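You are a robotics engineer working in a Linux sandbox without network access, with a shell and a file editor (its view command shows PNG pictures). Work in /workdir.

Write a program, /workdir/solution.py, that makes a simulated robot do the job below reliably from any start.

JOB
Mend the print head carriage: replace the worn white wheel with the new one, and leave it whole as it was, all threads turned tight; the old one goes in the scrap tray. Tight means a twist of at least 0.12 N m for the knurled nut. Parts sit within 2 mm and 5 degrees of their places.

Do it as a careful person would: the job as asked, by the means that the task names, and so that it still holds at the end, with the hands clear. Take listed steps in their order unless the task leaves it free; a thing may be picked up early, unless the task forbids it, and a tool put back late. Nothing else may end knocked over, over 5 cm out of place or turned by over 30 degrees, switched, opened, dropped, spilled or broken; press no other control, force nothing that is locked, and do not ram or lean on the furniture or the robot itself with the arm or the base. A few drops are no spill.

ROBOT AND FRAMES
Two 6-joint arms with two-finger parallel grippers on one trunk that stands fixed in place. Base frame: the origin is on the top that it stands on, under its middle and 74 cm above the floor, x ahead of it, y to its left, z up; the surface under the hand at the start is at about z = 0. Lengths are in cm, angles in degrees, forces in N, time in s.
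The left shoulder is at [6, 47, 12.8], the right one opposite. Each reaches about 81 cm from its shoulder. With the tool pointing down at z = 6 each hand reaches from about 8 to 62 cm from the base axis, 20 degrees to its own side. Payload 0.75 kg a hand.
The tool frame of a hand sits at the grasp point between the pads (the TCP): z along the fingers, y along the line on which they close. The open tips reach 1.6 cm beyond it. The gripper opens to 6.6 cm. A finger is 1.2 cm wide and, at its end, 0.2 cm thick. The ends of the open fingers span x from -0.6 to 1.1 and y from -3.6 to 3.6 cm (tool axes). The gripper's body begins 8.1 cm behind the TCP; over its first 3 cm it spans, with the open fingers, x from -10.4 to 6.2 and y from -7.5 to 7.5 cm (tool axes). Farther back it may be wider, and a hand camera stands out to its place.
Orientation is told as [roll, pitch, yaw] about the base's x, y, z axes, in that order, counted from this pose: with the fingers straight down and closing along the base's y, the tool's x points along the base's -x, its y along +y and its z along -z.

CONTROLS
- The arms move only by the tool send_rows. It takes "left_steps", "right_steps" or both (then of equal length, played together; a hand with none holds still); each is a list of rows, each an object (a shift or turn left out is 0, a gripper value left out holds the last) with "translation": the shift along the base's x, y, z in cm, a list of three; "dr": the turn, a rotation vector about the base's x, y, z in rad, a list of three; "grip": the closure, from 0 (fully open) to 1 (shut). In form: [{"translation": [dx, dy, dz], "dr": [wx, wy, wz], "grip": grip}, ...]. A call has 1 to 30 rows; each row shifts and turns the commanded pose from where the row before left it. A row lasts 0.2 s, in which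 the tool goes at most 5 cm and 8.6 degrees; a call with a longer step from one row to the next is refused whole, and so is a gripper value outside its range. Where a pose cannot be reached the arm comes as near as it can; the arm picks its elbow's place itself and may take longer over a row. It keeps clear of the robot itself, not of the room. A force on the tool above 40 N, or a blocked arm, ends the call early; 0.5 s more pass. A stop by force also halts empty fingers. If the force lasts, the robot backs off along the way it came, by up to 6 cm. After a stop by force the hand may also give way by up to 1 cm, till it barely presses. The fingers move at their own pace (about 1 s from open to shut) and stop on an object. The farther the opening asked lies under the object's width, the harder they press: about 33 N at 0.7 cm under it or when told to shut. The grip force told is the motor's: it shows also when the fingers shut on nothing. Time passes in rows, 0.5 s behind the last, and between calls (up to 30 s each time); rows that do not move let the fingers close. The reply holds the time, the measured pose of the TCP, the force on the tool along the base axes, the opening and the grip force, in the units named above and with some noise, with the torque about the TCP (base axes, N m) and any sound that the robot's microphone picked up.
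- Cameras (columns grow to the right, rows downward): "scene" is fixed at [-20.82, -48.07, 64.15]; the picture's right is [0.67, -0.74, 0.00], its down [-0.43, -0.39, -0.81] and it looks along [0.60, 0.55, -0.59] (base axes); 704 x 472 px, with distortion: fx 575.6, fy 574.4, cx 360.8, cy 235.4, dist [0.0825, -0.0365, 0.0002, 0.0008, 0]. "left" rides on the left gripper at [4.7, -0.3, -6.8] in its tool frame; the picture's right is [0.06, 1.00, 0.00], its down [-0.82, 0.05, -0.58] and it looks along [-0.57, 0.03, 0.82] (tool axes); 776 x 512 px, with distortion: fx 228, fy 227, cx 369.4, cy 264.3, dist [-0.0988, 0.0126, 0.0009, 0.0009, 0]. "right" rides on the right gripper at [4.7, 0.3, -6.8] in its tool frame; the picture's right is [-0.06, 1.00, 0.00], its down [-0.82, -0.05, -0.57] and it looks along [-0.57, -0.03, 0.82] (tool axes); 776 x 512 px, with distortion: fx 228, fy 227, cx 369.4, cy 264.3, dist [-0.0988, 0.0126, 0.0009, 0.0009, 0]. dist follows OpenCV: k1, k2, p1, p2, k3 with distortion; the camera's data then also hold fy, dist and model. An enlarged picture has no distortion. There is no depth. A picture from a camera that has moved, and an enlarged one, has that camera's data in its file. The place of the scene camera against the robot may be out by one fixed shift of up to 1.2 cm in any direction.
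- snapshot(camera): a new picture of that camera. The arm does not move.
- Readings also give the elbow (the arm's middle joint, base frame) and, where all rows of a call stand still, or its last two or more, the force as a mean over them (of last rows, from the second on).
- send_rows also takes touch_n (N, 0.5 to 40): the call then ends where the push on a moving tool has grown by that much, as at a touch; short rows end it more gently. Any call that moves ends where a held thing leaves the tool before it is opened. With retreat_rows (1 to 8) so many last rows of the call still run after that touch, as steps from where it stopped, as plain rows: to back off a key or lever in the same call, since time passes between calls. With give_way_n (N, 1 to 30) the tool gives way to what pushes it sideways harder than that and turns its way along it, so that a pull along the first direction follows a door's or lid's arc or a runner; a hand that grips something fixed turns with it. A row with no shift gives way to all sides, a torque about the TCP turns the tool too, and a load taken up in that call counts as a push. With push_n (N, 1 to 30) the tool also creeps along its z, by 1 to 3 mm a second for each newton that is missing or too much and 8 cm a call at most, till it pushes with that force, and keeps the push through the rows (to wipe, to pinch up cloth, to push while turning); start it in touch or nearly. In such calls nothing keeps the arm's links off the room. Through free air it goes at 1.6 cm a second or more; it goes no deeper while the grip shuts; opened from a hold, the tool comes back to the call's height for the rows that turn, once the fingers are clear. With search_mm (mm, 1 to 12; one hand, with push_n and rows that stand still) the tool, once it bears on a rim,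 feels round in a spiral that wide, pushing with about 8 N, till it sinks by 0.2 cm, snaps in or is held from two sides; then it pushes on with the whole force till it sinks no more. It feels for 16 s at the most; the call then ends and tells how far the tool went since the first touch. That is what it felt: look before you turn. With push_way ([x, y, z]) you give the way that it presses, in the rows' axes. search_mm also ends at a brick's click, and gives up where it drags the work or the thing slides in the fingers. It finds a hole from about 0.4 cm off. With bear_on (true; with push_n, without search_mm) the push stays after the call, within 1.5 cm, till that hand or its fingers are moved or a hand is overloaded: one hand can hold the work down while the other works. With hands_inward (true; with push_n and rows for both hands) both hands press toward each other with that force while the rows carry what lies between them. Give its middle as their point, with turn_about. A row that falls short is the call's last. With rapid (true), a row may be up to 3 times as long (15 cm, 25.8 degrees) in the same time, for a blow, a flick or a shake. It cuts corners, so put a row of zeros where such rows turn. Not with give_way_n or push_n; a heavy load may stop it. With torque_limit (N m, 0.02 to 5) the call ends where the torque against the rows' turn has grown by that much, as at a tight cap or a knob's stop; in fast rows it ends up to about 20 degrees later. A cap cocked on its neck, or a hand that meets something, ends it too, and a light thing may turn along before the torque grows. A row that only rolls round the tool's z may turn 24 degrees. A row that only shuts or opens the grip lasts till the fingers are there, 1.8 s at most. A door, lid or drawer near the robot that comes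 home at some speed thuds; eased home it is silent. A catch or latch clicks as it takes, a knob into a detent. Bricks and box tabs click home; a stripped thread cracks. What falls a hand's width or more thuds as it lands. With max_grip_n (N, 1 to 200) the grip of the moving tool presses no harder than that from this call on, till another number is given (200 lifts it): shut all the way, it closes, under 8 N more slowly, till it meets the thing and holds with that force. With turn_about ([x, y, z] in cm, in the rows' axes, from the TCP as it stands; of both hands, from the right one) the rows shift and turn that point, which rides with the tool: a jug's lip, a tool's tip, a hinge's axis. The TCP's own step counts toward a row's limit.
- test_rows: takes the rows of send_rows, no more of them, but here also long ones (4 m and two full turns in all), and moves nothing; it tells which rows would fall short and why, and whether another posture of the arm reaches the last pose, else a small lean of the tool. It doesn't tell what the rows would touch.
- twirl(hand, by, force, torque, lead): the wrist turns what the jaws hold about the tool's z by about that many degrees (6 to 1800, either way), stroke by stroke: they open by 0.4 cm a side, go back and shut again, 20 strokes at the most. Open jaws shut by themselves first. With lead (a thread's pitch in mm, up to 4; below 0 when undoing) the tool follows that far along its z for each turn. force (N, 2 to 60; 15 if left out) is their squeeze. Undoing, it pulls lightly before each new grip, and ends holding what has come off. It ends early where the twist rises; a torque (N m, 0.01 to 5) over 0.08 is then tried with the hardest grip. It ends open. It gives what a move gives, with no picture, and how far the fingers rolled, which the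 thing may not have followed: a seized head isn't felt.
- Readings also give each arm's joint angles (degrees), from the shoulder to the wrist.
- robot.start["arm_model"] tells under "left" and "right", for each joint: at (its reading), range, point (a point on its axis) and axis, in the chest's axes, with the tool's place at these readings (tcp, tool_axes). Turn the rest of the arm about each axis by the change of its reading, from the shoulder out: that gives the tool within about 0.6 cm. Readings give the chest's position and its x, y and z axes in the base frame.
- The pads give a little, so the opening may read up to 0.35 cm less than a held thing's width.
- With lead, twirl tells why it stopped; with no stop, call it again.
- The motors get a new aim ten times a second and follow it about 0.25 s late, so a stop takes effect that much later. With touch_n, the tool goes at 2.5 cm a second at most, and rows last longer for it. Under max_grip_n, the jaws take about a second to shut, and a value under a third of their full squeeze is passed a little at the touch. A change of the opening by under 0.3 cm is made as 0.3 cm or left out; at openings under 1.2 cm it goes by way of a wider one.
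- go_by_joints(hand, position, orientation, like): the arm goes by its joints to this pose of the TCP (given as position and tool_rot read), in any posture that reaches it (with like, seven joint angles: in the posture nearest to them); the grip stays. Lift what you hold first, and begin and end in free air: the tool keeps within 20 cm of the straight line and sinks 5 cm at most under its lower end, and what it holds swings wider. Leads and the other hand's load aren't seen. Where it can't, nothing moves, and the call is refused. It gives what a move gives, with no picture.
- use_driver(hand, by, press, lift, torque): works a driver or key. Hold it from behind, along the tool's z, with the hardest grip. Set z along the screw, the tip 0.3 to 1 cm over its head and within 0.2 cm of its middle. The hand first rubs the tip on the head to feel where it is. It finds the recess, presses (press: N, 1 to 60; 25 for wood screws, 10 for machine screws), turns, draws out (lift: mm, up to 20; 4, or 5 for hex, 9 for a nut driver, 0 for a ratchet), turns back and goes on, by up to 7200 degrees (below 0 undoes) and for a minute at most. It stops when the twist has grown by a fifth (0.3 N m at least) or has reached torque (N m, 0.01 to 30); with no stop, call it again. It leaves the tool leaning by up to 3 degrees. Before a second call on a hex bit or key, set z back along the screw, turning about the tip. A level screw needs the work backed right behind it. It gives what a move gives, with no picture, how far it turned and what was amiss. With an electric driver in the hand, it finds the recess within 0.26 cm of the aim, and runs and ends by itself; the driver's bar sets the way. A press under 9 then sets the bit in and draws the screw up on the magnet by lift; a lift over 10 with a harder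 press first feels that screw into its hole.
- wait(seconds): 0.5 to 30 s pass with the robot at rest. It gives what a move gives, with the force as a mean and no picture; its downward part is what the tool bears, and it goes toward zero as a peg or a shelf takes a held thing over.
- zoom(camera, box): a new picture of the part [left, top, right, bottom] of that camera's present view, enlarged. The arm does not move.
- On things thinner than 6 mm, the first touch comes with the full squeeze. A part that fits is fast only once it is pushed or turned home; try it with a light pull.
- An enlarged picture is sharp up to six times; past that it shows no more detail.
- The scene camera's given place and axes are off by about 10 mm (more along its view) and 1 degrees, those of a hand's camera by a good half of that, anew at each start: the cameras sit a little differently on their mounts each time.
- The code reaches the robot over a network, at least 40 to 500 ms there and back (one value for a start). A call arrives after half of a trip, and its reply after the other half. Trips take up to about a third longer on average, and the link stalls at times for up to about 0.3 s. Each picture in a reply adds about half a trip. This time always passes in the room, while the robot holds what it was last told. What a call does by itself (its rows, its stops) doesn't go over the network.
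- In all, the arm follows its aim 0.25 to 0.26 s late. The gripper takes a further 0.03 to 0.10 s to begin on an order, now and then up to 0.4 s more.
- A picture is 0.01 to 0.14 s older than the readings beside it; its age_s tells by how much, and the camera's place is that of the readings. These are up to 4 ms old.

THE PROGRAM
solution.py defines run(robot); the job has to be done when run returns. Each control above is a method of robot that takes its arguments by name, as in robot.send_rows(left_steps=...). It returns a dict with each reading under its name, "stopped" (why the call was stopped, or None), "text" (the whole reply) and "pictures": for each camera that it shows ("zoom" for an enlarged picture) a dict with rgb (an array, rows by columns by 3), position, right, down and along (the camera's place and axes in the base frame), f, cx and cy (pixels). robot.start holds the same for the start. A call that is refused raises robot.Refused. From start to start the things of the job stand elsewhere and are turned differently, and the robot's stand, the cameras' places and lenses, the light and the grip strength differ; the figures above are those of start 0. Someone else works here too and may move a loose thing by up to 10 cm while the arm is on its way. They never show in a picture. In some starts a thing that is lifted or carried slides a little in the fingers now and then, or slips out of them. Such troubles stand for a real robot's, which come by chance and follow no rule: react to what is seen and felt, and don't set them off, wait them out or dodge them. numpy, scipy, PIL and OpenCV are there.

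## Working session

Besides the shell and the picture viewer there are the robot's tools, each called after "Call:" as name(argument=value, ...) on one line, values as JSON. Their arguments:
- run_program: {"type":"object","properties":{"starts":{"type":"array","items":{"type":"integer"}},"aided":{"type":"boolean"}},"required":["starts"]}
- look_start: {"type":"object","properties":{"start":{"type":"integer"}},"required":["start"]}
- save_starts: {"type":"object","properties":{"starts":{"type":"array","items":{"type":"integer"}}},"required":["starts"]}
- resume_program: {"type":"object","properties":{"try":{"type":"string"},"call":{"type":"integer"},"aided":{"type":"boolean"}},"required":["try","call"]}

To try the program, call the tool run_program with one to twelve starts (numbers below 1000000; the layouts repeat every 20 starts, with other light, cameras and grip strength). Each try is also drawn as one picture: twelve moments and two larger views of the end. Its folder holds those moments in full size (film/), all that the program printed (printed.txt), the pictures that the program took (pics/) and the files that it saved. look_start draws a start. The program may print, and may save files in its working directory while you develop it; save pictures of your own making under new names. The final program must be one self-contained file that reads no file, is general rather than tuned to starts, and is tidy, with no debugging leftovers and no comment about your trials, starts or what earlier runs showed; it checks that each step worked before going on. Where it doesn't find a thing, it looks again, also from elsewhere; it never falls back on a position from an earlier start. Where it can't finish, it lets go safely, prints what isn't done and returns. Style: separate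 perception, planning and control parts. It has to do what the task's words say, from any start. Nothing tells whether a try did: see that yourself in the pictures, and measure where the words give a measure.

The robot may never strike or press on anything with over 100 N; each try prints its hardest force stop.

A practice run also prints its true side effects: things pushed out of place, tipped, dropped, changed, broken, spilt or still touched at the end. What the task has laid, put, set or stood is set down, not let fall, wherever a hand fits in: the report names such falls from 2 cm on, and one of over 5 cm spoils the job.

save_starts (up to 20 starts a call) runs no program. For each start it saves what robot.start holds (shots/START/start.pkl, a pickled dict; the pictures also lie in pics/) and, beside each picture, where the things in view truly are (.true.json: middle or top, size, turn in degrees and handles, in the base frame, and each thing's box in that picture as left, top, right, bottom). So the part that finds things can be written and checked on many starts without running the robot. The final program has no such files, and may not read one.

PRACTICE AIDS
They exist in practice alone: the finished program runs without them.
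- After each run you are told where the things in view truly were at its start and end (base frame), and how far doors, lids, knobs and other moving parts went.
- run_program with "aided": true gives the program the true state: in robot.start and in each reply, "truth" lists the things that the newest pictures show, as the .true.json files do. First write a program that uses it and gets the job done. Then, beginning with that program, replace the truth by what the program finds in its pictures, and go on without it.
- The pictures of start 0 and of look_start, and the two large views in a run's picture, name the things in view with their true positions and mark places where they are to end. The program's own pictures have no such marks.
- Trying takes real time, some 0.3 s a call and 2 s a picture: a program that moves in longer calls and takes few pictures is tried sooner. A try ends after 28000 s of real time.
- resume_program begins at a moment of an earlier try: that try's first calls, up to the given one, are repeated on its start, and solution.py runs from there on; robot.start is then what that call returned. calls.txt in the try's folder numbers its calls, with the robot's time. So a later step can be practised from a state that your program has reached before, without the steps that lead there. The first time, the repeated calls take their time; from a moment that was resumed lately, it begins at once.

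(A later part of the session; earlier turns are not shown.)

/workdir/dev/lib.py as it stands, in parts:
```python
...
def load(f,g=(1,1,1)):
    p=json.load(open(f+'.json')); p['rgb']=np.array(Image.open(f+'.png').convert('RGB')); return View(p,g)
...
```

View /workdir/view/a.png

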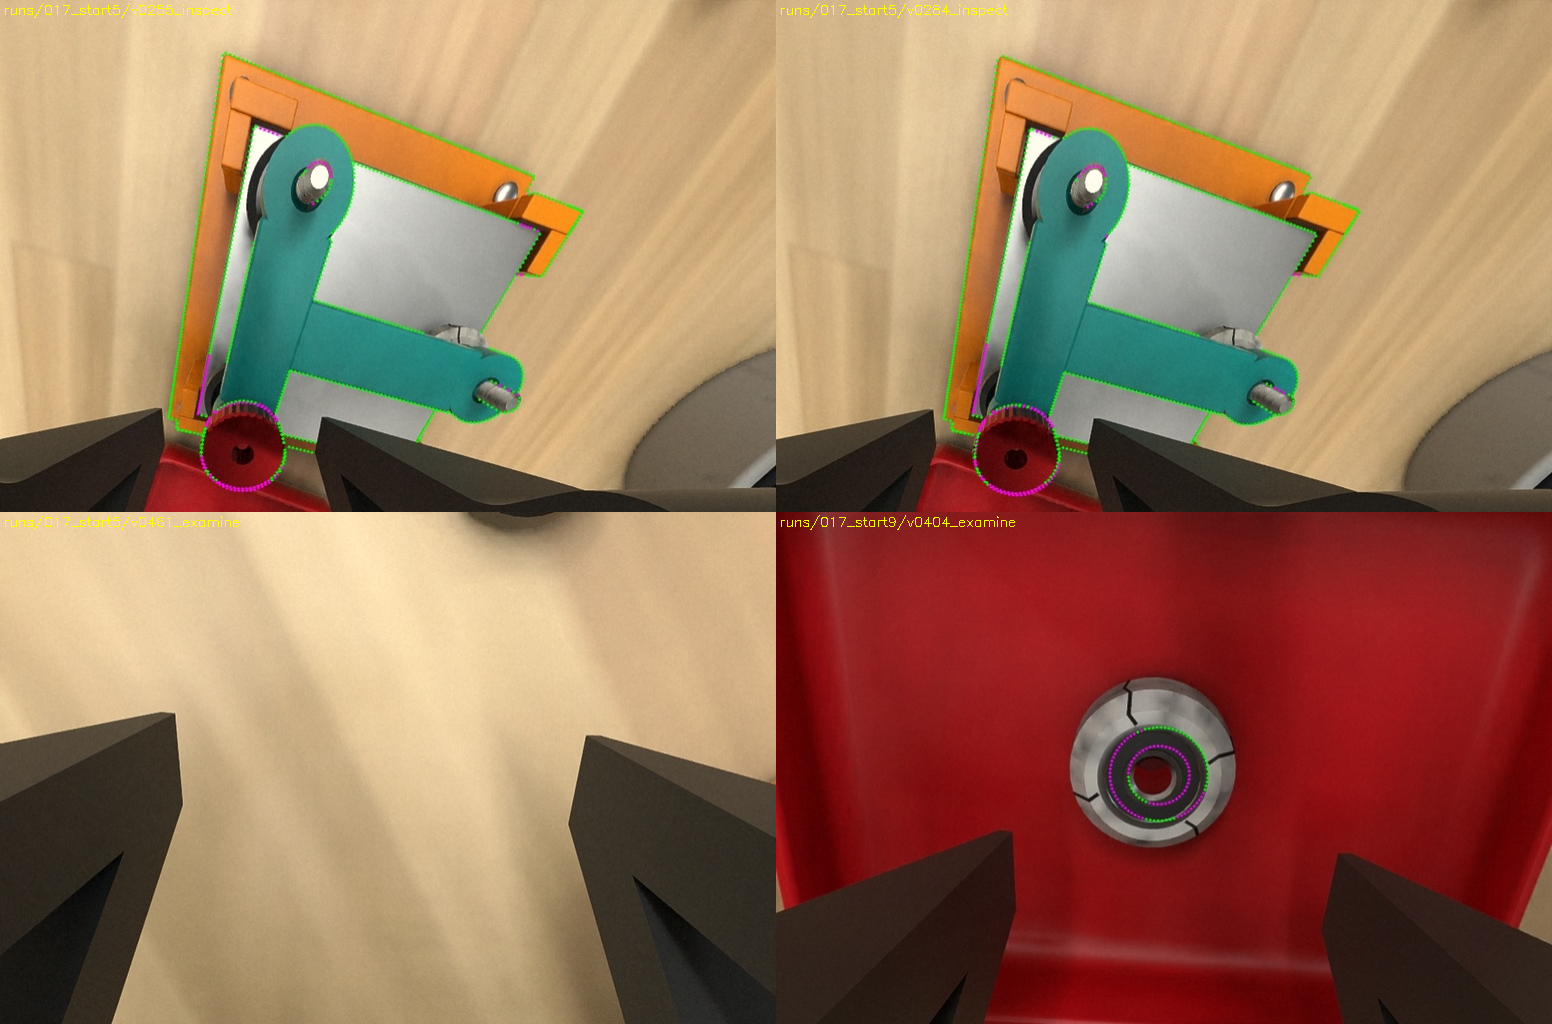

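```bash
cd /workdir && cat > dev/tr.py <<'E'
import sys,pickle
st,calls=pickle.load(open(sys.argv[1]+'/log.pkl','rb')); a,b=int(sys.argv[2]),int(sys.argv[3])
for n,name,k,r in calls:
    if a<=n<=b:
        T=r.get('truth') or []; T=T if isinstance(T,list) else sum(T.values(),[])
        print(n,name[:4],r.get('time'),[(x['name'][-5:],x['centre'],x['yaw'],x['tilt']) for x in T if any(w in x['name'] for w in sys.argv[4:]) and 'centre' in x],r.get('sound',''),r.get('left_grip_width'),r.get('right_grip_width'))
E
python3 dev/tr.py runs/017_start5 36 57 "knurled" | cut -c1-70,140-220; python3 dev/tr.py runs/017_start5 457 467 "wheel" | cut -c1-100
```

```text
36 send 36.4 [('d nut', [21.0, 0.0, 9.1], -90.0, 0), ('d nut', [27.0, .94
37 send 38.6 [('d nut', [21.0, 0.0, 9.1], -46.0, 0), ('d nut', [27.0, .94
38 send 39.7 [('d nut', [21.0, 0.0, 9.1], -46.0, 0), ('d nut', [27.0, .03
39 send 41.1 [('d nut', [21.0, -0.8, 9.6], -46.0, 9), ('d nut', [27.0, 4.07
40 send 42.2 [('d nut', [21.0, -1.6, 10.1], -45.0, 18), ('d nut', [27.6.61 4.03
41 send 43.0 [('d nut', [21.0, -1.6, 10.1], -45.0, 18), ('d nut', [27.6.61 4.03
42 send 43.8 [('d nut', [21.0, -1.6, 10.1], -45.0, 18), ('d nut', [27.6.61 4.03
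43 send 44.7 [('d nut', [21.0, -1.7, 10.1], -45.0, 19), ('d nut', [27.6.61 4.03
44 send 45.9 [('d nut', [21.0, -1.8, 10.2], -52.0, 21), ('d nut', [27.6.61 0.0
45 send 47.1 [('d nut', [21.0, -1.7, 10.1], -66.0, 19), ('d nut', [27.6.61 3.19
46 send 48.0 [('d nut', [21.0, -1.7, 10.1], -66.0, 19), ('d nut', [27.6.61 3.57
47 send 49.4 [('d nut', [21.0, 0.0, 9.1], -68.0, 0), ('d nut', [27.0, .61
48 send 51.0 [('d nut', [21.0, 0.0, 9.1], -68.0, 0), ('d nut', [27.0, .61
49 send 52.4 [('d nut', [21.0, 0.0, 9.1], -68.0, 0), ('d nut', [27.0, .31
50 zoom None [('d nut', [21.0, 0.0, 9.1], -68.0, 0), ('d nut', [27.0, one
51 send 53.9 [('d nut', [21.0, 0.0, 9.1], -68.0, 0), ('d nut', [27.0, .31
52 send 54.7 [('d nut', [21.0, 0.0, 9.1], -68.0, 0), ('d nut', [27.0, .31
53 send 56.2 [('d nut', [21.0, 0.0, 9.1], -68.0, 0), ('d nut', [27.0, .31
54 send 57.0 [('d nut', [21.0, 0.0, 9.1], -68.0, 0), ('d nut', [27.0, .31
55 send 57.9 [('d nut', [21.0, 0.0, 9.1], -68.0, 0), ('d nut', [27.0, .31
56 send 58.9 [('d nut', [21.0, 0.0, 9.1], -68.0, 0), ('d nut', [27.0, .98
57 send 61.1 [('d nut', [21.0, 0.0, 9.1], -23.0, 0), ('d nut', [27.0, .98
457 send 660.4 [('wheel', [32.5, -9.0, 0.5], -155.0, 0), ('wheel', [27.0, 2.6, 6.0], -88.0, 0), ('wh
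458 zoom None [('wheel', [32.5, -9.0, 0.5], -155.0, 0), ('wheel', [27.0, 2.6, 6.0], -88.0, 0), ('whe
459 zoom None [('wheel', [32.5, -9.0, 0.5], -155.0, 0), ('wheel', [27.0, 2.6, 6.0], -88.0, 0), ('whe
460 send 663.8 [('wheel', [28.6, -12.4, 0.5], -151.0, 0), ('wheel', [27.0, 2.6, 6.0], -88.0, 0), ('w
461 zoom None [('wheel', [28.6, -12.4, 0.5], -151.0, 0), ('wheel', [27.0, 2.6, 6.0], -88.0, 0), ('wh
462 send 666.5 [('wheel', [28.6, -12.4, 0.5], -151.0, 0), ('wheel', [27.0, 2.6, 6.0], -88.0, 0), ('w
463 send 670.3 [('wheel', [28.6, -12.4, 0.5], -151.0, 0), ('wheel', [27.0, 2.6, 6.0], -88.0, 0), ('w
464 send 671.6 [('wheel', [28.6, -12.4, 0.5], -151.0, 0), ('wheel', [27.0, 2.6, 6.0], -88.0, 0), ('w
465 send 674.8 [('wheel', [28.6, -12.4, 0.5], -151.0, 0), ('wheel', [27.0, 2.6, 6.0], -88.0, 0), ('w
466 zoom None [('wheel', [28.6, -12.4, 0.5], -151.0, 0), ('wheel', [27.0, 2.6, 6.0], -88.0, 0), ('wh
467 zoom None [('wheel', [28.6, -12.4, 0.5], -151.0, 0), ('wheel', [27.0, 2.6, 6.0], -88.0, 0), ('wh
```

```bash
cd /workdir; wc -l src/*; cat src/00_head.py src/10_model.py
```

```text
   76 src/00_head.py
  101 src/10_model.py
  220 src/20_fit.py
  146 src/25_find.py
  224 src/30_bench.py
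  259 src/40_arm.py
  213 src/45_eyes.py
  516 src/50_job.py
   54 src/60_run.py
 1809 total
import collections
import copy

import cv2
import numpy as np
from scipy.spatial import ConvexHull
from scipy.spatial.transform import Rotation


# ----------------------------------------------------------------------------
# Geometry (lengths in cm; a pose is a 4 x 4 matrix)
# ----------------------------------------------------------------------------

def make_pose(position=(0, 0, 0), rotation=None):
    pose = np.eye(4)
    pose[:3, 3] = position
    if rotation is not None:
        pose[:3, :3] = rotation
    return pose


def turn(vector):
    """Rotation matrix of a rotation vector (rad)."""
    return cv2.Rodrigues(np.array(vector, float))[0]


def turn_vector(rotation):
    return Rotation.from_matrix(rotation).as_rotvec()


def about_z(degrees):
    return turn([0, 0, np.radians(degrees)])


def inverse(pose):
    return make_pose(-pose[:3, :3].T @ pose[:3, 3], pose[:3, :3].T)


def carry(pose, points):
    return np.asarray(points, float) @ pose[:3, :3].T + pose[:3, 3]


def gap_between(start, goal):
    """Shift and rotation vector that lead from one pose to another."""
    return np.r_[goal[:3, 3] - start[:3, 3], turn_vector(goal[:3, :3] @ start[:3, :3].T)]


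def length(vector):
    return float(np.linalg.norm(vector))


def wrap(degrees, period=360.0):
    return (degrees + period / 2) % period - period / 2


def heading(pose):
    """Direction of a pose's x axis about the vertical, in degrees."""
    return float(np.degrees(np.arctan2(pose[1, 0], pose[0, 0])))


def lean(pose):
    """Angle between a pose's z axis and the vertical line, in degrees."""
    return float(np.degrees(np.arccos(min(1.0, abs(pose[2, 2])))))



POINTING_DOWN = np.diag([-1.0, 1.0, -1.0])


def tool_pose(position, yaw):
    """Pose of a tool that points straight down."""
    return make_pose(position, about_z(yaw) @ POINTING_DOWN)


def tool_yaw(pose):
    return wrap(heading(pose) + 180)

# ----------------------------------------------------------------------------
# Shapes of the things of the job
# ----------------------------------------------------------------------------

TABLE, ORANGE, TEAL, RED, METAL, BLACK, UNKNOWN = range(7)
PAINT_COLOURS = {TABLE: (180, 150, 110), ORANGE: (195, 110, 25), TEAL: (20, 115, 115), RED: (165, 25, 35),
                 METAL: (140, 143, 148), BLACK: (30, 30, 32), UNKNOWN: (100, 100, 100)}


class Solid:
    """A convex piece of one paint. The outline of a traced one is used for fitting."""

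    def __init__(self, corners, paint, traced=True):
        self.corners, self.paint, self.traced = np.array(corners, float), paint, traced
        self.faces = np.unique(np.round(ConvexHull(self.corners).equations, 6), axis=0)

    def placed(self, pose, **changes):
        twin = copy.copy(self)
        normals = self.faces[:, :3] @ pose[:3, :3].T
        twin.corners = carry(pose, self.corners)
        twin.faces = np.c_[normals, self.faces[:, 3] - normals @ pose[:3, 3]]
        vars(twin).update(changes)
        return twin


def placed(solids, pose, **changes):
    return [solid.placed(pose, **changes) for solid in solids]


def corners_of(solids):
    return np.concatenate([solid.corners for solid in solids])


def block(xs, ys, zs, paint, traced=True):
    return Solid([(x, y, z) for x in xs for y in ys for z in zs], paint, traced)


def circle(radius, height, count=32, at=(0, 0)):
    angles = np.arange(count) * 2 * np.pi / count
    return np.c_[at[0] + radius * np.cos(angles), at[1] + radius * np.sin(angles), np.full(count, height)]


def drum(profile, paint, at=(0, 0), traced=True):
    """A round piece, given as (radius, height) pairs."""
    return Solid(np.concatenate([circle(r, z, at=at) for r, z in profile]), paint, traced)


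# Each part's frame has its origin at the middle of its underside. The cradle and the
# carriage share an origin on the table; x runs from the single stud to the pair.
STUDS = np.array([(-3.0, 0.0), (3.0, -2.6), (3.0, 2.6)])
STUD_TOP, WHEEL_SEAT, BRACE_SEAT = 9.5, 5.5, 6.52
NUT_SEAT, NUT_FREE, THREAD_PITCH = 8.36, 8.83, 0.08
WHEEL_RADIUS, WHEEL_HEIGHT = 1.2, 1.02
NUT_RADIUS, NUT_HEIGHT, NUT_HEAD = 1.022, 1.42, 0.57
BRACE_HEIGHT, BRACE_BAR, BRACE_WIDTH = 1.85, 0.9, 1.58

CRADLE = [block((-5.8, 5.8), (-6.19, 6.19), (0, 0.43), ORANGE)] + [
    piece for a in (-1, 1) for b in (-1, 1) for piece in (
        block((a * 3.45, a * 5.01), (b * 3.03, b * 4.6), (0.43, 4.39), ORANGE),
        block((a * 4.48, a * 5.01), (b * 3.03, b * 4.6), (4.39, 5.02), ORANGE),
        block((a * 3.45, a * 5.01), (b * 4.07, b * 4.6), (4.39, 5.02), ORANGE))]
CARRIAGE = [block((-4.35, 4.35), (-3.94, 3.94), (4.39, 4.76), METAL),
            block((-4.4, 3.0), (-2.3, 2.3), (1.1, 4.39), UNKNOWN, traced=False)] + [
    drum(profile, METAL, stud) for stud in STUDS
    for profile in ([(0.47, 4.76), (0.47, WHEEL_SEAT)], [(0.25, WHEEL_SEAT), (0.25, 9.35), (0.15, STUD_TOP)])]
WHEEL_PROFILE = [(0.94, 0), (WHEEL_RADIUS, 0.24), (WHEEL_RADIUS, 0.77), (0.94, WHEEL_HEIGHT)]
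RINGS = [(0.8, METAL), (0.678, BLACK), (0.424, METAL), (0.28, UNKNOWN)]
BEARING = [drum([(radius, 1.027 + 0.003 * layer), (radius, 1.028 + 0.003 * layer)], paint, traced=paint != UNKNOWN)
           for layer, (radius, paint) in enumerate(RINGS)]
WHEEL = [drum(WHEEL_PROFILE, BLACK, traced=False)] + BEARING
WORN_WHEEL = [drum(WHEEL_PROFILE, METAL, traced=False)] + BEARING
NUT = [drum([(0.58, 0), (0.58, NUT_HEAD)], RED), drum([(NUT_RADIUS, NUT_HEAD), (NUT_RADIUS, NUT_HEIGHT)], RED)]
BRACE = [block((-2.4, 3.0), (-0.79, 0.79), (BRACE_BAR, 1.83), TEAL),
         block((2.21, 3.79), (-1.98, 1.98), (BRACE_BAR, 1.83), TEAL)] + [
    drum(profile, TEAL, stud) for stud in STUDS
    for profile in ([(0.51, 0), (0.51, 0.84)], [(0.905, 0.84), (0.905, BRACE_HEIGHT)])]

TRAY_FLOOR, TRAY_RIM = 0.4, 2.2
TRAY = [block((-5.5, 5.5), (-4.25, 4.25), (0, TRAY_RIM), RED)]

FINGER_REACH, PAD_MIDDLE, WIDE_OPEN = 1.6, 0.27, 6.6
FINGER_END = [(x, y, FINGER_REACH) for x in (-0.17, 0.833) for y in (-0.007, 0.164)]
FINGER_MIDDLE = [(x, y, -1.5) for x in (-1.27, 1.423) for y in (0.301, 1.584)]
FINGER_ROOT = [(x, y, -4.8) for x in (-2.5, 2.1) for y in (0.55, 4.5)]
FINGER = [Solid(FINGER_END + FINGER_MIDDLE, BLACK), Solid(FINGER_MIDDLE + FINGER_ROOT, BLACK, traced=False)]

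# paint: the main colour; width: between the fingers; tips: how far above its underside the fingertips
# end in a grip; seat: the height of its underside on the carriage; search: how far its edges are sought.
Kind = collections.namedtuple("Kind", "solids paint width height radius tips seat round search")
NUTS = Kind(NUT, RED, 2 * NUT_RADIUS, NUT_HEIGHT, NUT_RADIUS, 0.45, NUT_SEAT, True, 0.35)
WHEELS = Kind(WHEEL, BLACK, 2 * WHEEL_RADIUS, WHEEL_HEIGHT, WHEEL_RADIUS, 0.15, WHEEL_SEAT, True, 0.17)
WORN_WHEELS = WHEELS._replace(solids=WORN_WHEEL, paint=METAL)
BRACES = Kind(BRACE, TEAL, BRACE_WIDTH, BRACE_HEIGHT, 4.9, 0.7, BRACE_SEAT, False, 0.6)


def fingers(opening):
    """Both fingers in the tool's frame."""
    return [solid for side in (-1, 1)
            for solid in placed(FINGER, make_pose((0, side * opening / 2, 0), np.diag([1.0, side, 1.0])))]
```

```bash
cd /workdir; cat src/20_fit.py src/25_find.py
```

```text
# ----------------------------------------------------------------------------
# Perception: pictures and model fitting
# ----------------------------------------------------------------------------

class View:
    """A picture without distortion; `read` is its camera's pose by the readings."""

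    def __init__(self, picture, gains=(1, 1, 1)):
        rgb, self.f = picture["rgb"], float(picture["f"])
        self.centre = np.array([picture["cx"], picture["cy"]], float)
        if picture.get("dist") is not None:
            cx, cy = self.centre
            lens = np.array([[self.f, 0, cx], [0, picture["fy"], cy], [0, 0, 1]])
            plain = np.array([[self.f, 0, cx], [0, self.f, cy], [0, 0, 1]])
            rgb = cv2.undistort(rgb, lens, np.array(picture["dist"], float), None, plain)
        self.rgb = rgb * np.array(gains, np.float32)
        self.size = np.array(rgb.shape[1::-1])
        #DEV
        self.marks = []
        #END
        axes = np.array([picture["right"], picture["down"], picture["along"]], float).T
        self.read = make_pose(picture["position"], Rotation.from_matrix(axes).as_matrix())

    def pixels(self, points):
        """Pixels of points given in the camera's frame."""
        return self.centre + self.f * points[..., :2] / np.maximum(points[..., 2:], 1e-3)

    def rays(self, pixels):
        flat = (np.asarray(pixels, float) - self.centre) / self.f
        return np.concatenate([flat, np.ones_like(flat[..., :1])], axis=-1)

    def holds(self, pixels, margin=0):
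        return np.all((pixels >= margin) & (pixels <= self.size - 1 - margin), axis=-1)

    def colours(self, pixels):
        grid = np.asarray(pixels, np.float32)
        return cv2.remap(self.rgb, grid[..., 0], grid[..., 1], cv2.INTER_LINEAR,
                         borderMode=cv2.BORDER_REPLICATE)


def white_balance(view):
    """Gains that give the table, which fills the top of this view, its usual colour."""
    width, height = view.size
    table = np.median(view.rgb[:height // 3, width // 5:-width // 5].reshape(-1, 3), axis=0)
    gains = np.array(PAINT_COLOURS[TABLE]) / np.maximum(table, 1)
    return gains / gains.mean()


def tint(rgb):
    """Redness, yellowness and a damped brightness of colours."""
    rgb = np.asarray(rgb, np.float32) + 6.0
    total = rgb.sum(axis=-1)
    return np.stack([(rgb[..., 0] - rgb[..., 1]) / total, (rgb[..., 1] - rgb[..., 2]) / total,
                     0.1 * np.log(total)], axis=-1)


PAINT_TINTS = tint([PAINT_COLOURS[paint] for paint in range(len(PAINT_COLOURS))])
EDGE_TRUST = 0.1


class Stage:
    """What a view would show of some solids, given in the camera's frame."""

    def __init__(self, view, solids):
        self.view = view
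        self.items = [(solid, view.pixels(solid.corners)) for solid in solids if solid.corners[:, 2].min() > 0.1]

    def cast(self, pixels):
        """Paint and depth at these pixels."""
        paint, depth = np.full(len(pixels), TABLE), np.full(len(pixels), np.inf)
        rays = self.view.rays(pixels)
        for solid, flat in self.items:
            low, high = flat.min(axis=0), flat.max(axis=0)
            near = np.flatnonzero((pixels[:, 0] >= low[0]) & (pixels[:, 0] <= high[0])
                                  & (pixels[:, 1] >= low[1]) & (pixels[:, 1] <= high[1]))
            if not len(near):
                continue
            slope = rays[near] @ solid.faces[:, :3].T
            slope[slope == 0] = 1e-12
            reach = -solid.faces[:, 3] / slope
            enter = np.where(slope < 0, reach, -np.inf).max(axis=1)
            leave = np.where(slope > 0, reach, np.inf).min(axis=1)
            hit = (enter < leave) & (enter < depth[near])
            paint[near[hit]], depth[near[hit]] = solid.paint, enter[hit]
        return paint, depth

    def outline(self, spacing, clear=2.5):
        """Visible points on the traced outlines where two paints meet.

        Gives the points, their outward normals in the picture, and the paints inside and outside."""
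        found = [(np.zeros((0, 3)), np.zeros((0, 2)), np.zeros(0, int))]
        for solid, flat in self.items:
            if not solid.traced:
                continue
            ring = cv2.convexHull(flat.astype(np.float32), returnPoints=False)[:, 0]
            ring = np.append(ring, ring[0])
            steps = np.diff(flat[ring], axis=0)
            spans = np.linalg.norm(steps, axis=1) + 1e-9
            ends = np.cumsum(spans)
            at = np.arange(spacing / 2, ends[-1], max(spacing, ends[-1] / 1500))
            side = np.searchsorted(ends, at)
            rest = ((ends[side] - at) / spans[side])[:, None]
            points = solid.corners[ring[side]] * rest + solid.corners[ring[side + 1]] * (1 - rest)
            normals = steps[side][:, ::-1] * [1, -1] / spans[side, None]
            found.append((points, normals, np.full(len(at), solid.paint)))
        columns = [np.concatenate(column) for column in zip(*found)]
        shown = self.view.holds(self.view.pixels(columns[0]), clear + 2)
        points, normals, inner = [column[shown] for column in columns]
        probes = self.view.pixels(points) + np.array([-clear, -0.6, 0.6, clear])[:, None, None] * normals
        paint, depth = [a.reshape(4, len(points)) for a in self.cast(probes.reshape(-1, 2))]
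        good = ((paint[0] == inner) & (paint[1] == inner) & (paint[2] == paint[3])
                & (paint[2] != inner) & (paint[2] != UNKNOWN)
                & (np.abs(depth[1] - points[:, 2]) < 0.5) & (depth[2] > points[:, 2] - 0.1))
        return points[good], normals[good], inner[good], paint[2][good]


def find_edges(view, pixels, normals, inner, outer, reach):
    """Offsets along the normals to the nearest change between the two paints, and their weights."""
    width = 3
    along = np.arange(-reach - width - 1, reach + width + 2)
    lines = pixels[:, None] + along[None, :, None] * normals[:, None]
    tangents = (normals[:, ::-1] * [1, -1])[:, None]
    rgb = sum(view.colours(lines + side * tangents) for side in (-1.5, 0, 1.5)) / 3
    wanted = PAINT_TINTS[inner] - PAINT_TINTS[outer]
    contrast = np.linalg.norm(wanted, axis=1)
    level = np.einsum("nlc,nc->nl", tint(rgb), wanted / contrast[:, None] ** 2)
    spots = np.arange(width + 1, len(along) - width - 1)
    step = sum(level[:, spots - k] - level[:, spots + k] for k in range(1, width + 1)) / width
    favour = 1 - 0.35 * (along[spots] / (reach + 1.0)) ** 2
    best = np.argmax(np.minimum(step, 0.6 + 0.3 * step) * favour, axis=1)
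    rows = np.arange(len(pixels))
    strength = step[rows, best]
    window = rgb[rows[:, None], spots[best][:, None] + np.arange(-width - 1, width + 2)]
    change = window[:, :2].mean(axis=1) - window[:, -2:].mean(axis=1)
    slope = np.maximum(np.einsum("nlc,nc->nl", -np.diff(window, axis=1), change), 0) ** 2 + 1e-9
    middles = np.arange(-width - 0.5, width + 1)
    offsets = along[spots][best] + slope @ middles / slope.sum(axis=1)
    weights = np.clip((strength - 0.2) / 0.3, 0, 1)
    return offsets, weights * view.holds(pixels + offsets[:, None] * normals, width)


Fit = collections.namedtuple("Fit", "pose spread share count")


def fit_pose(view, solids, pose, leeway, others=(), search=0.15, spacing=4.0):
    """Move a body, posed in the camera's frame, until its outline lies on the picture's edges.

    `leeway` is the expected error along and about the body's own axes (cm, degrees), and `search` how
    far aside edges are sought (cm). The result holds the pose, its covariance, and the share and
    number of outline points that lie on an edge."""
    scale = view.f / max(carry(pose, corners_of(solids))[:, 2].mean(), 3.0)
    widest, finest = np.clip(search * scale, 5, 40), max(3, 0.05 * scale)
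    reaches = np.geomspace(widest, finest, 2 + int(2.5 * np.log(max(widest / finest, 1)))).round().astype(int)
    prior = np.diag(1 / (np.array(leeway, float) * [1, 1, 1, *np.radians([1, 1, 1])]) ** 2)
    hiding = placed(others, np.eye(4), traced=False)
    first, result = pose, Fit(pose, np.linalg.inv(prior), 0.0, 0)
    for reach in reaches:
        points, normals, inner, outer = Stage(view, placed(solids, pose) + hiding).outline(spacing)
        if len(points) < 8:
            return result._replace(share=0.0, count=0)
        offsets, weights = find_edges(view, view.pixels(points), normals, inner, outer, reach)
        pull = np.c_[normals, -(normals * points[:, :2]).sum(axis=1) / points[:, 2]] * view.f / points[:, 2:]
        pull = pull @ pose[:3, :3]
        slope = np.c_[pull, np.cross(carry(inverse(pose), points), pull)]
        back = gap_between(np.eye(4), inverse(pose) @ first)
        step = np.zeros(6)
        for stage in range(8):
            misses = offsets - slope @ step
            trust = EDGE_TRUST * weights / (1 + (misses / max(0.7, 0.5 * reach * 0.7 ** stage)) ** 2)
            information = (slope.T * trust) @ slope + prior
            step = np.linalg.solve(information, (slope.T * trust) @ offsets + prior @ back)
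        pose = pose @ make_pose(step[:3], turn(step[3:]))
        hits = (np.abs(offsets - slope @ step) < finest / 2) & (weights > 0.3)
        result = Fit(pose, np.linalg.inv(information), float(hits.mean()), int(hits.sum()))
    #DEV
    view.marks.append((view.pixels(points), normals, offsets, hits))
    #END
    return result


def colour_classes(rgb):
    """Masks of the orange, teal and red pixels."""
    redness, yellowness, _ = np.moveaxis(tint(rgb), -1, 0)
    return {ORANGE: (yellowness > 0.135) & (redness > 0.15), TEAL: redness < -0.1,
            RED: (redness > 0.27) & (yellowness < 0.08)}


def centre_on_colours(view, solids, pose, others=(), reach=120, cell=6):
    """Swing a body about the camera until its coloured areas cover those of the picture."""
    grid = np.mgrid[0:view.size[1]:cell, 0:view.size[0]:cell][::-1].transpose(1, 2, 0).astype(float)
    paint = Stage(view, placed(solids, pose) + list(others)).cast(grid.reshape(-1, 2))[0].reshape(grid.shape[:2])
    seen, pad = colour_classes(view.rgb[::cell, ::cell]), reach // cell
    wanted = np.dstack([(paint == key) * gain for key, gain in ((ORANGE, 1), (TEAL, 2), (RED, 1))])
    shown = np.pad(np.dstack([seen[key] for key in (ORANGE, TEAL, RED)]) - 0.2, ((pad, pad), (pad, pad), (0, 0)))
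    match = cv2.matchTemplate(shown.astype(np.float32), wanted.astype(np.float32), cv2.TM_CCORR)
    _, best, _, where = cv2.minMaxLoc(match)
    middle = carry(pose, corners_of(solids).mean(axis=0))
    moved = view.rays(view.pixels(middle) + (np.array(where) - pad) * cell)
    swing = turn(np.cross(middle / length(middle), moved / length(moved)))
    return make_pose(rotation=swing) @ pose, best / max(wanted.sum(), 1)


def find_fingers(view, opening, guess):
    """Pose of the tool in the camera's frame, from the dark outline of its fingers."""
    solids = fingers(opening)
    points, normals, _, _ = Stage(view, placed(solids, guess)).outline(14)
    dark = np.clip(1.7 - view.rgb.max(axis=2) / 60, 0, 1)
    pose = guess
    for span, step in ((1.7, 0.17), (0.2, 0.04)):
        blur = max(2.0, 0.6 * step * view.f / length(guess[:3, 3]))
        smooth = cv2.GaussianBlur(dark, (0, 0), blur)
        ticks = np.arange(-span, span + step / 2, step)
        shifts = np.stack(np.meshgrid(ticks, ticks, ticks), axis=-1).reshape(-1, 3) + (pose - guess)[:3, 3]
        pixels = view.pixels(points + shifts[:, None])
        inside, outside = [cv2.remap(smooth, (pixels + side * 1.5 * blur * normals).astype(np.float32), None,
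                                     cv2.INTER_LINEAR, borderMode=cv2.BORDER_REPLICATE) for side in (-1, 1)]
        pose = make_pose(shifts[np.argmax((inside - outside).sum(axis=1))]) @ guess
    return fit_pose(view, solids, pose, (0.6, 0.6, 0.6, 0.5, 0.5, 0.5), search=0.13)



# ----------------------------------------------------------------------------
# Perception: finding things on the table
# ----------------------------------------------------------------------------

CELL = 0.2
GRID = np.mgrid[0:66:CELL, -50:50:CELL].transpose(1, 2, 0)
Patch = collections.namedtuple("Patch", "cells middle area shares whole")


def disc(radius):
    size = 2 * int(round(radius / CELL)) + 1
    return cv2.getStructuringElement(cv2.MORPH_ELLIPSE, (size, size))


def grow(mask, radius):
    return cv2.dilate(mask.astype(np.uint8), disc(radius)) > 0


def shrink(mask, radius):
    return cv2.erode(mask.astype(np.uint8), disc(radius)) > 0


class TopView:
    """A view laid out on a level plane, cell by cell of GRID; `hiding` are solids in the camera's frame."""

    def __init__(self, view, camera, height=0.0, hiding=()):
        local = carry(inverse(camera), np.dstack([GRID, np.full(GRID.shape[:2], height)]))
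        pixels = view.pixels(local)
        self.seen = view.holds(pixels, 1) & (local[..., 2] > 1) & (np.linalg.norm(local, axis=-1) < 65)
        cover = np.zeros(view.rgb.shape[:2], np.uint8)
        for _, flat in Stage(view, hiding).items:
            cv2.fillConvexPoly(cover, cv2.convexHull(flat.clip(-2e4, 2e4).astype(np.int32)), 1)
        grid = pixels.clip(-9, 9999).astype(np.float32)
        self.seen &= cv2.remap(cv2.dilate(cover, np.ones((5, 5))), grid, None, cv2.INTER_NEAREST) == 0
        rgb = cv2.remap(cv2.GaussianBlur(view.rgb, (0, 0), max(0.6, view.f / 700)), grid, None, cv2.INTER_LINEAR)
        tints, usual = tint(rgb), PAINT_TINTS[TABLE]
        woody = self.seen & (np.abs(tints[..., :2] - usual[:2]).max(axis=-1) < 0.04)
        if woody.sum() > 50:
            usual = np.median(tints[woody], axis=0)
        strength = (tints[..., :2] @ usual[:2]) / (usual[:2] @ usual[:2])
        aside = np.linalg.norm(tints[..., :2] - strength[..., None] * usual[:2], axis=-1)
        light = np.exp(10 * (tints[..., 2] - usual[2]))
        self.table = self.seen & (strength > 0.5) & (strength < 1.7) & (aside < 0.035) & (light > 0.42)
        self.paints = colour_classes(rgb)
        grey = np.linalg.norm(tints[..., :2], axis=-1) < 0.09
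        self.paints[BLACK] = grey & (light < 0.6)
        self.paints[METAL] = grey & (light >= 0.6) & ~self.table

    def patches(self, paint=None, gap=0.0):
        """Connected areas of one paint, or of anything that is not table."""
        mask = self.seen & (~self.table if paint is None else self.paints[paint])
        mask = shrink(grow(mask, gap), gap) if gap else grow(shrink(mask, CELL), CELL)
        count, labels, stats, _ = cv2.connectedComponentsWithStats(mask.astype(np.uint8))
        rim = grow(~self.seen, CELL)
        found = []
        for label in np.flatnonzero(stats[1:, cv2.CC_STAT_AREA] * CELL ** 2 > 1.2) + 1:
            cells = labels == label
            shares = {key: float(area[cells].mean()) for key, area in self.paints.items()}
            found.append(Patch(GRID[cells], GRID[cells].mean(axis=0), cells.sum() * CELL ** 2, shares,
                               not rim[cells].any()))
        return found


def rectangle_round(points):
    """Level pose of the smallest rectangle round points, with x along its long side, and its sides."""
    middle, sides, angle = cv2.minAreaRect(np.asarray(points, np.float32))
    return make_pose((*middle, 0), about_z(angle + 90 * (sides[1] > sides[0]))), sorted(sides, reverse=True)


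def spot_cradle(top):
    """Places that show the cradle's orange next to the brace's teal, the best first."""
    teal = GRID[top.paints[TEAL] & top.seen]
    found = []
    for patch in top.patches(ORANGE, gap=2.0):
        near = np.linalg.norm(teal - patch.middle, axis=1) < 13
        if patch.area > 25 and near.sum() * CELL ** 2 > 4:
            found.append((patch.area, tuple(rectangle_round(patch.cells)[0][:2, 3])))
    return [np.array(place) for _, place in sorted(found, reverse=True)]


def find_assembly(view, camera, solids, place, others):
    """Fit the whole assembly, whichever way it is turned, near a place on the table."""
    trials = [centre_on_colours(view, solids, inverse(camera) @ make_pose((*place, 0), about_z(yaw)), others, 180, 10)
              for yaw in range(0, 360, 15)]
    trials.sort(key=lambda trial: -trial[1])
    fits = [fit_pose(view, solids, pose, (3, 3, 3, 5, 5, 10), others, 1.0)
            for pose, _ in trials[:3]]
    return max(fits, key=lambda fit: fit.share)


def spot_tray(top):
    """Pose of the red tray, if all of it is in view."""
    for patch in top.patches(RED, gap=0.4):
        pose, (long, short) = rectangle_round(patch.cells)
        if patch.whole and 9.5 < long < 14 and 7 < short < 11.5 and patch.area > 0.65 * long * short:
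            return pose
    return None


def spot_dark_discs(top):
    """Places where a wheel may lie, as seen from afar."""
    return [patch.middle for patch in top.patches(gap=0.4)
            if patch.whole and 2.0 < patch.area < 6.5 and patch.shares[BLACK] + patch.shares[METAL] > 0.45]


def spot_coloured(top, kind):
    """Places that show about as much of its colour as a kind of part has."""
    low, high = (1.6, 8.5) if kind.round else (8.0, 45.0)
    return [patch.middle for patch in top.patches(kind.paint, gap=0.4) if low < patch.area < high]


def spot_wheels(view, plane, radius, tyre, cell=0.05):
    """Points of a plane, posed in the camera's frame, that show the rings of a wheel's bearing; the best first."""
    grid = np.mgrid[-radius - 1:radius + 1:cell, -radius - 1:radius + 1:cell].transpose(1, 2, 0)
    pixels = view.pixels(carry(plane, np.dstack([grid, np.zeros(grid.shape[:2])]))).clip(-9, 9999)
    light = cv2.GaussianBlur(np.log(view.colours(pixels).sum(axis=-1) + 18), (0, 0), 0.7)
    half = int(0.95 / cell)
    reach = np.linalg.norm(np.mgrid[-half:half + 1, -half:half + 1], axis=0) * cell
    pattern = np.full(reach.shape, tyre == METAL, np.float32)
    for ring, paint in RINGS[:-1]:
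        pattern[reach < ring] = paint == METAL
    mask = ((reach > 0.3) & (reach < 0.95)).astype(np.float32)
    match = cv2.matchTemplate(light, cv2.GaussianBlur(pattern, (0, 0), 0.9), cv2.TM_CCOEFF_NORMED, mask=mask)
    match = np.nan_to_num(match, posinf=0, neginf=0) * view.holds(pixels[half:-half, half:-half], 5)
    peaks = np.argwhere((match > 0.55) & (match == cv2.dilate(match, np.ones((21, 21)))))
    return [grid[i + half, j + half] for i, j in sorted(peaks, key=lambda peak: -match[tuple(peak)])]


def resting_poses(kind, spot):
    """Poses in which a part may stand with its middle over this point."""
    if kind.round:
        return [make_pose(spot)]
    return [make_pose(spot, about_z(yaw)) @ make_pose((-1.3, 0, 0)) for yaw in range(0, 360, 20)]


def tyre_lightness(view, pose, others):
    """How light the tyre of a wheel, posed in the camera's frame, looks beside the table."""
    points = carry(pose, np.concatenate([circle(1.07, 0.9), circle(WHEEL_RADIUS, 0.5)]))
    pixels = view.pixels(points)
    depth = Stage(view, placed(WHEEL, pose) + list(others)).cast(pixels)[1]
    pixels = pixels[view.holds(pixels) & (depth > points[:, 2] - 0.1)]
    if len(pixels) < 6:
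        return 0.0
    return float(np.median(view.colours(pixels[None]).mean(axis=-1)) / np.percentile(view.rgb.mean(axis=-1), 70))
```

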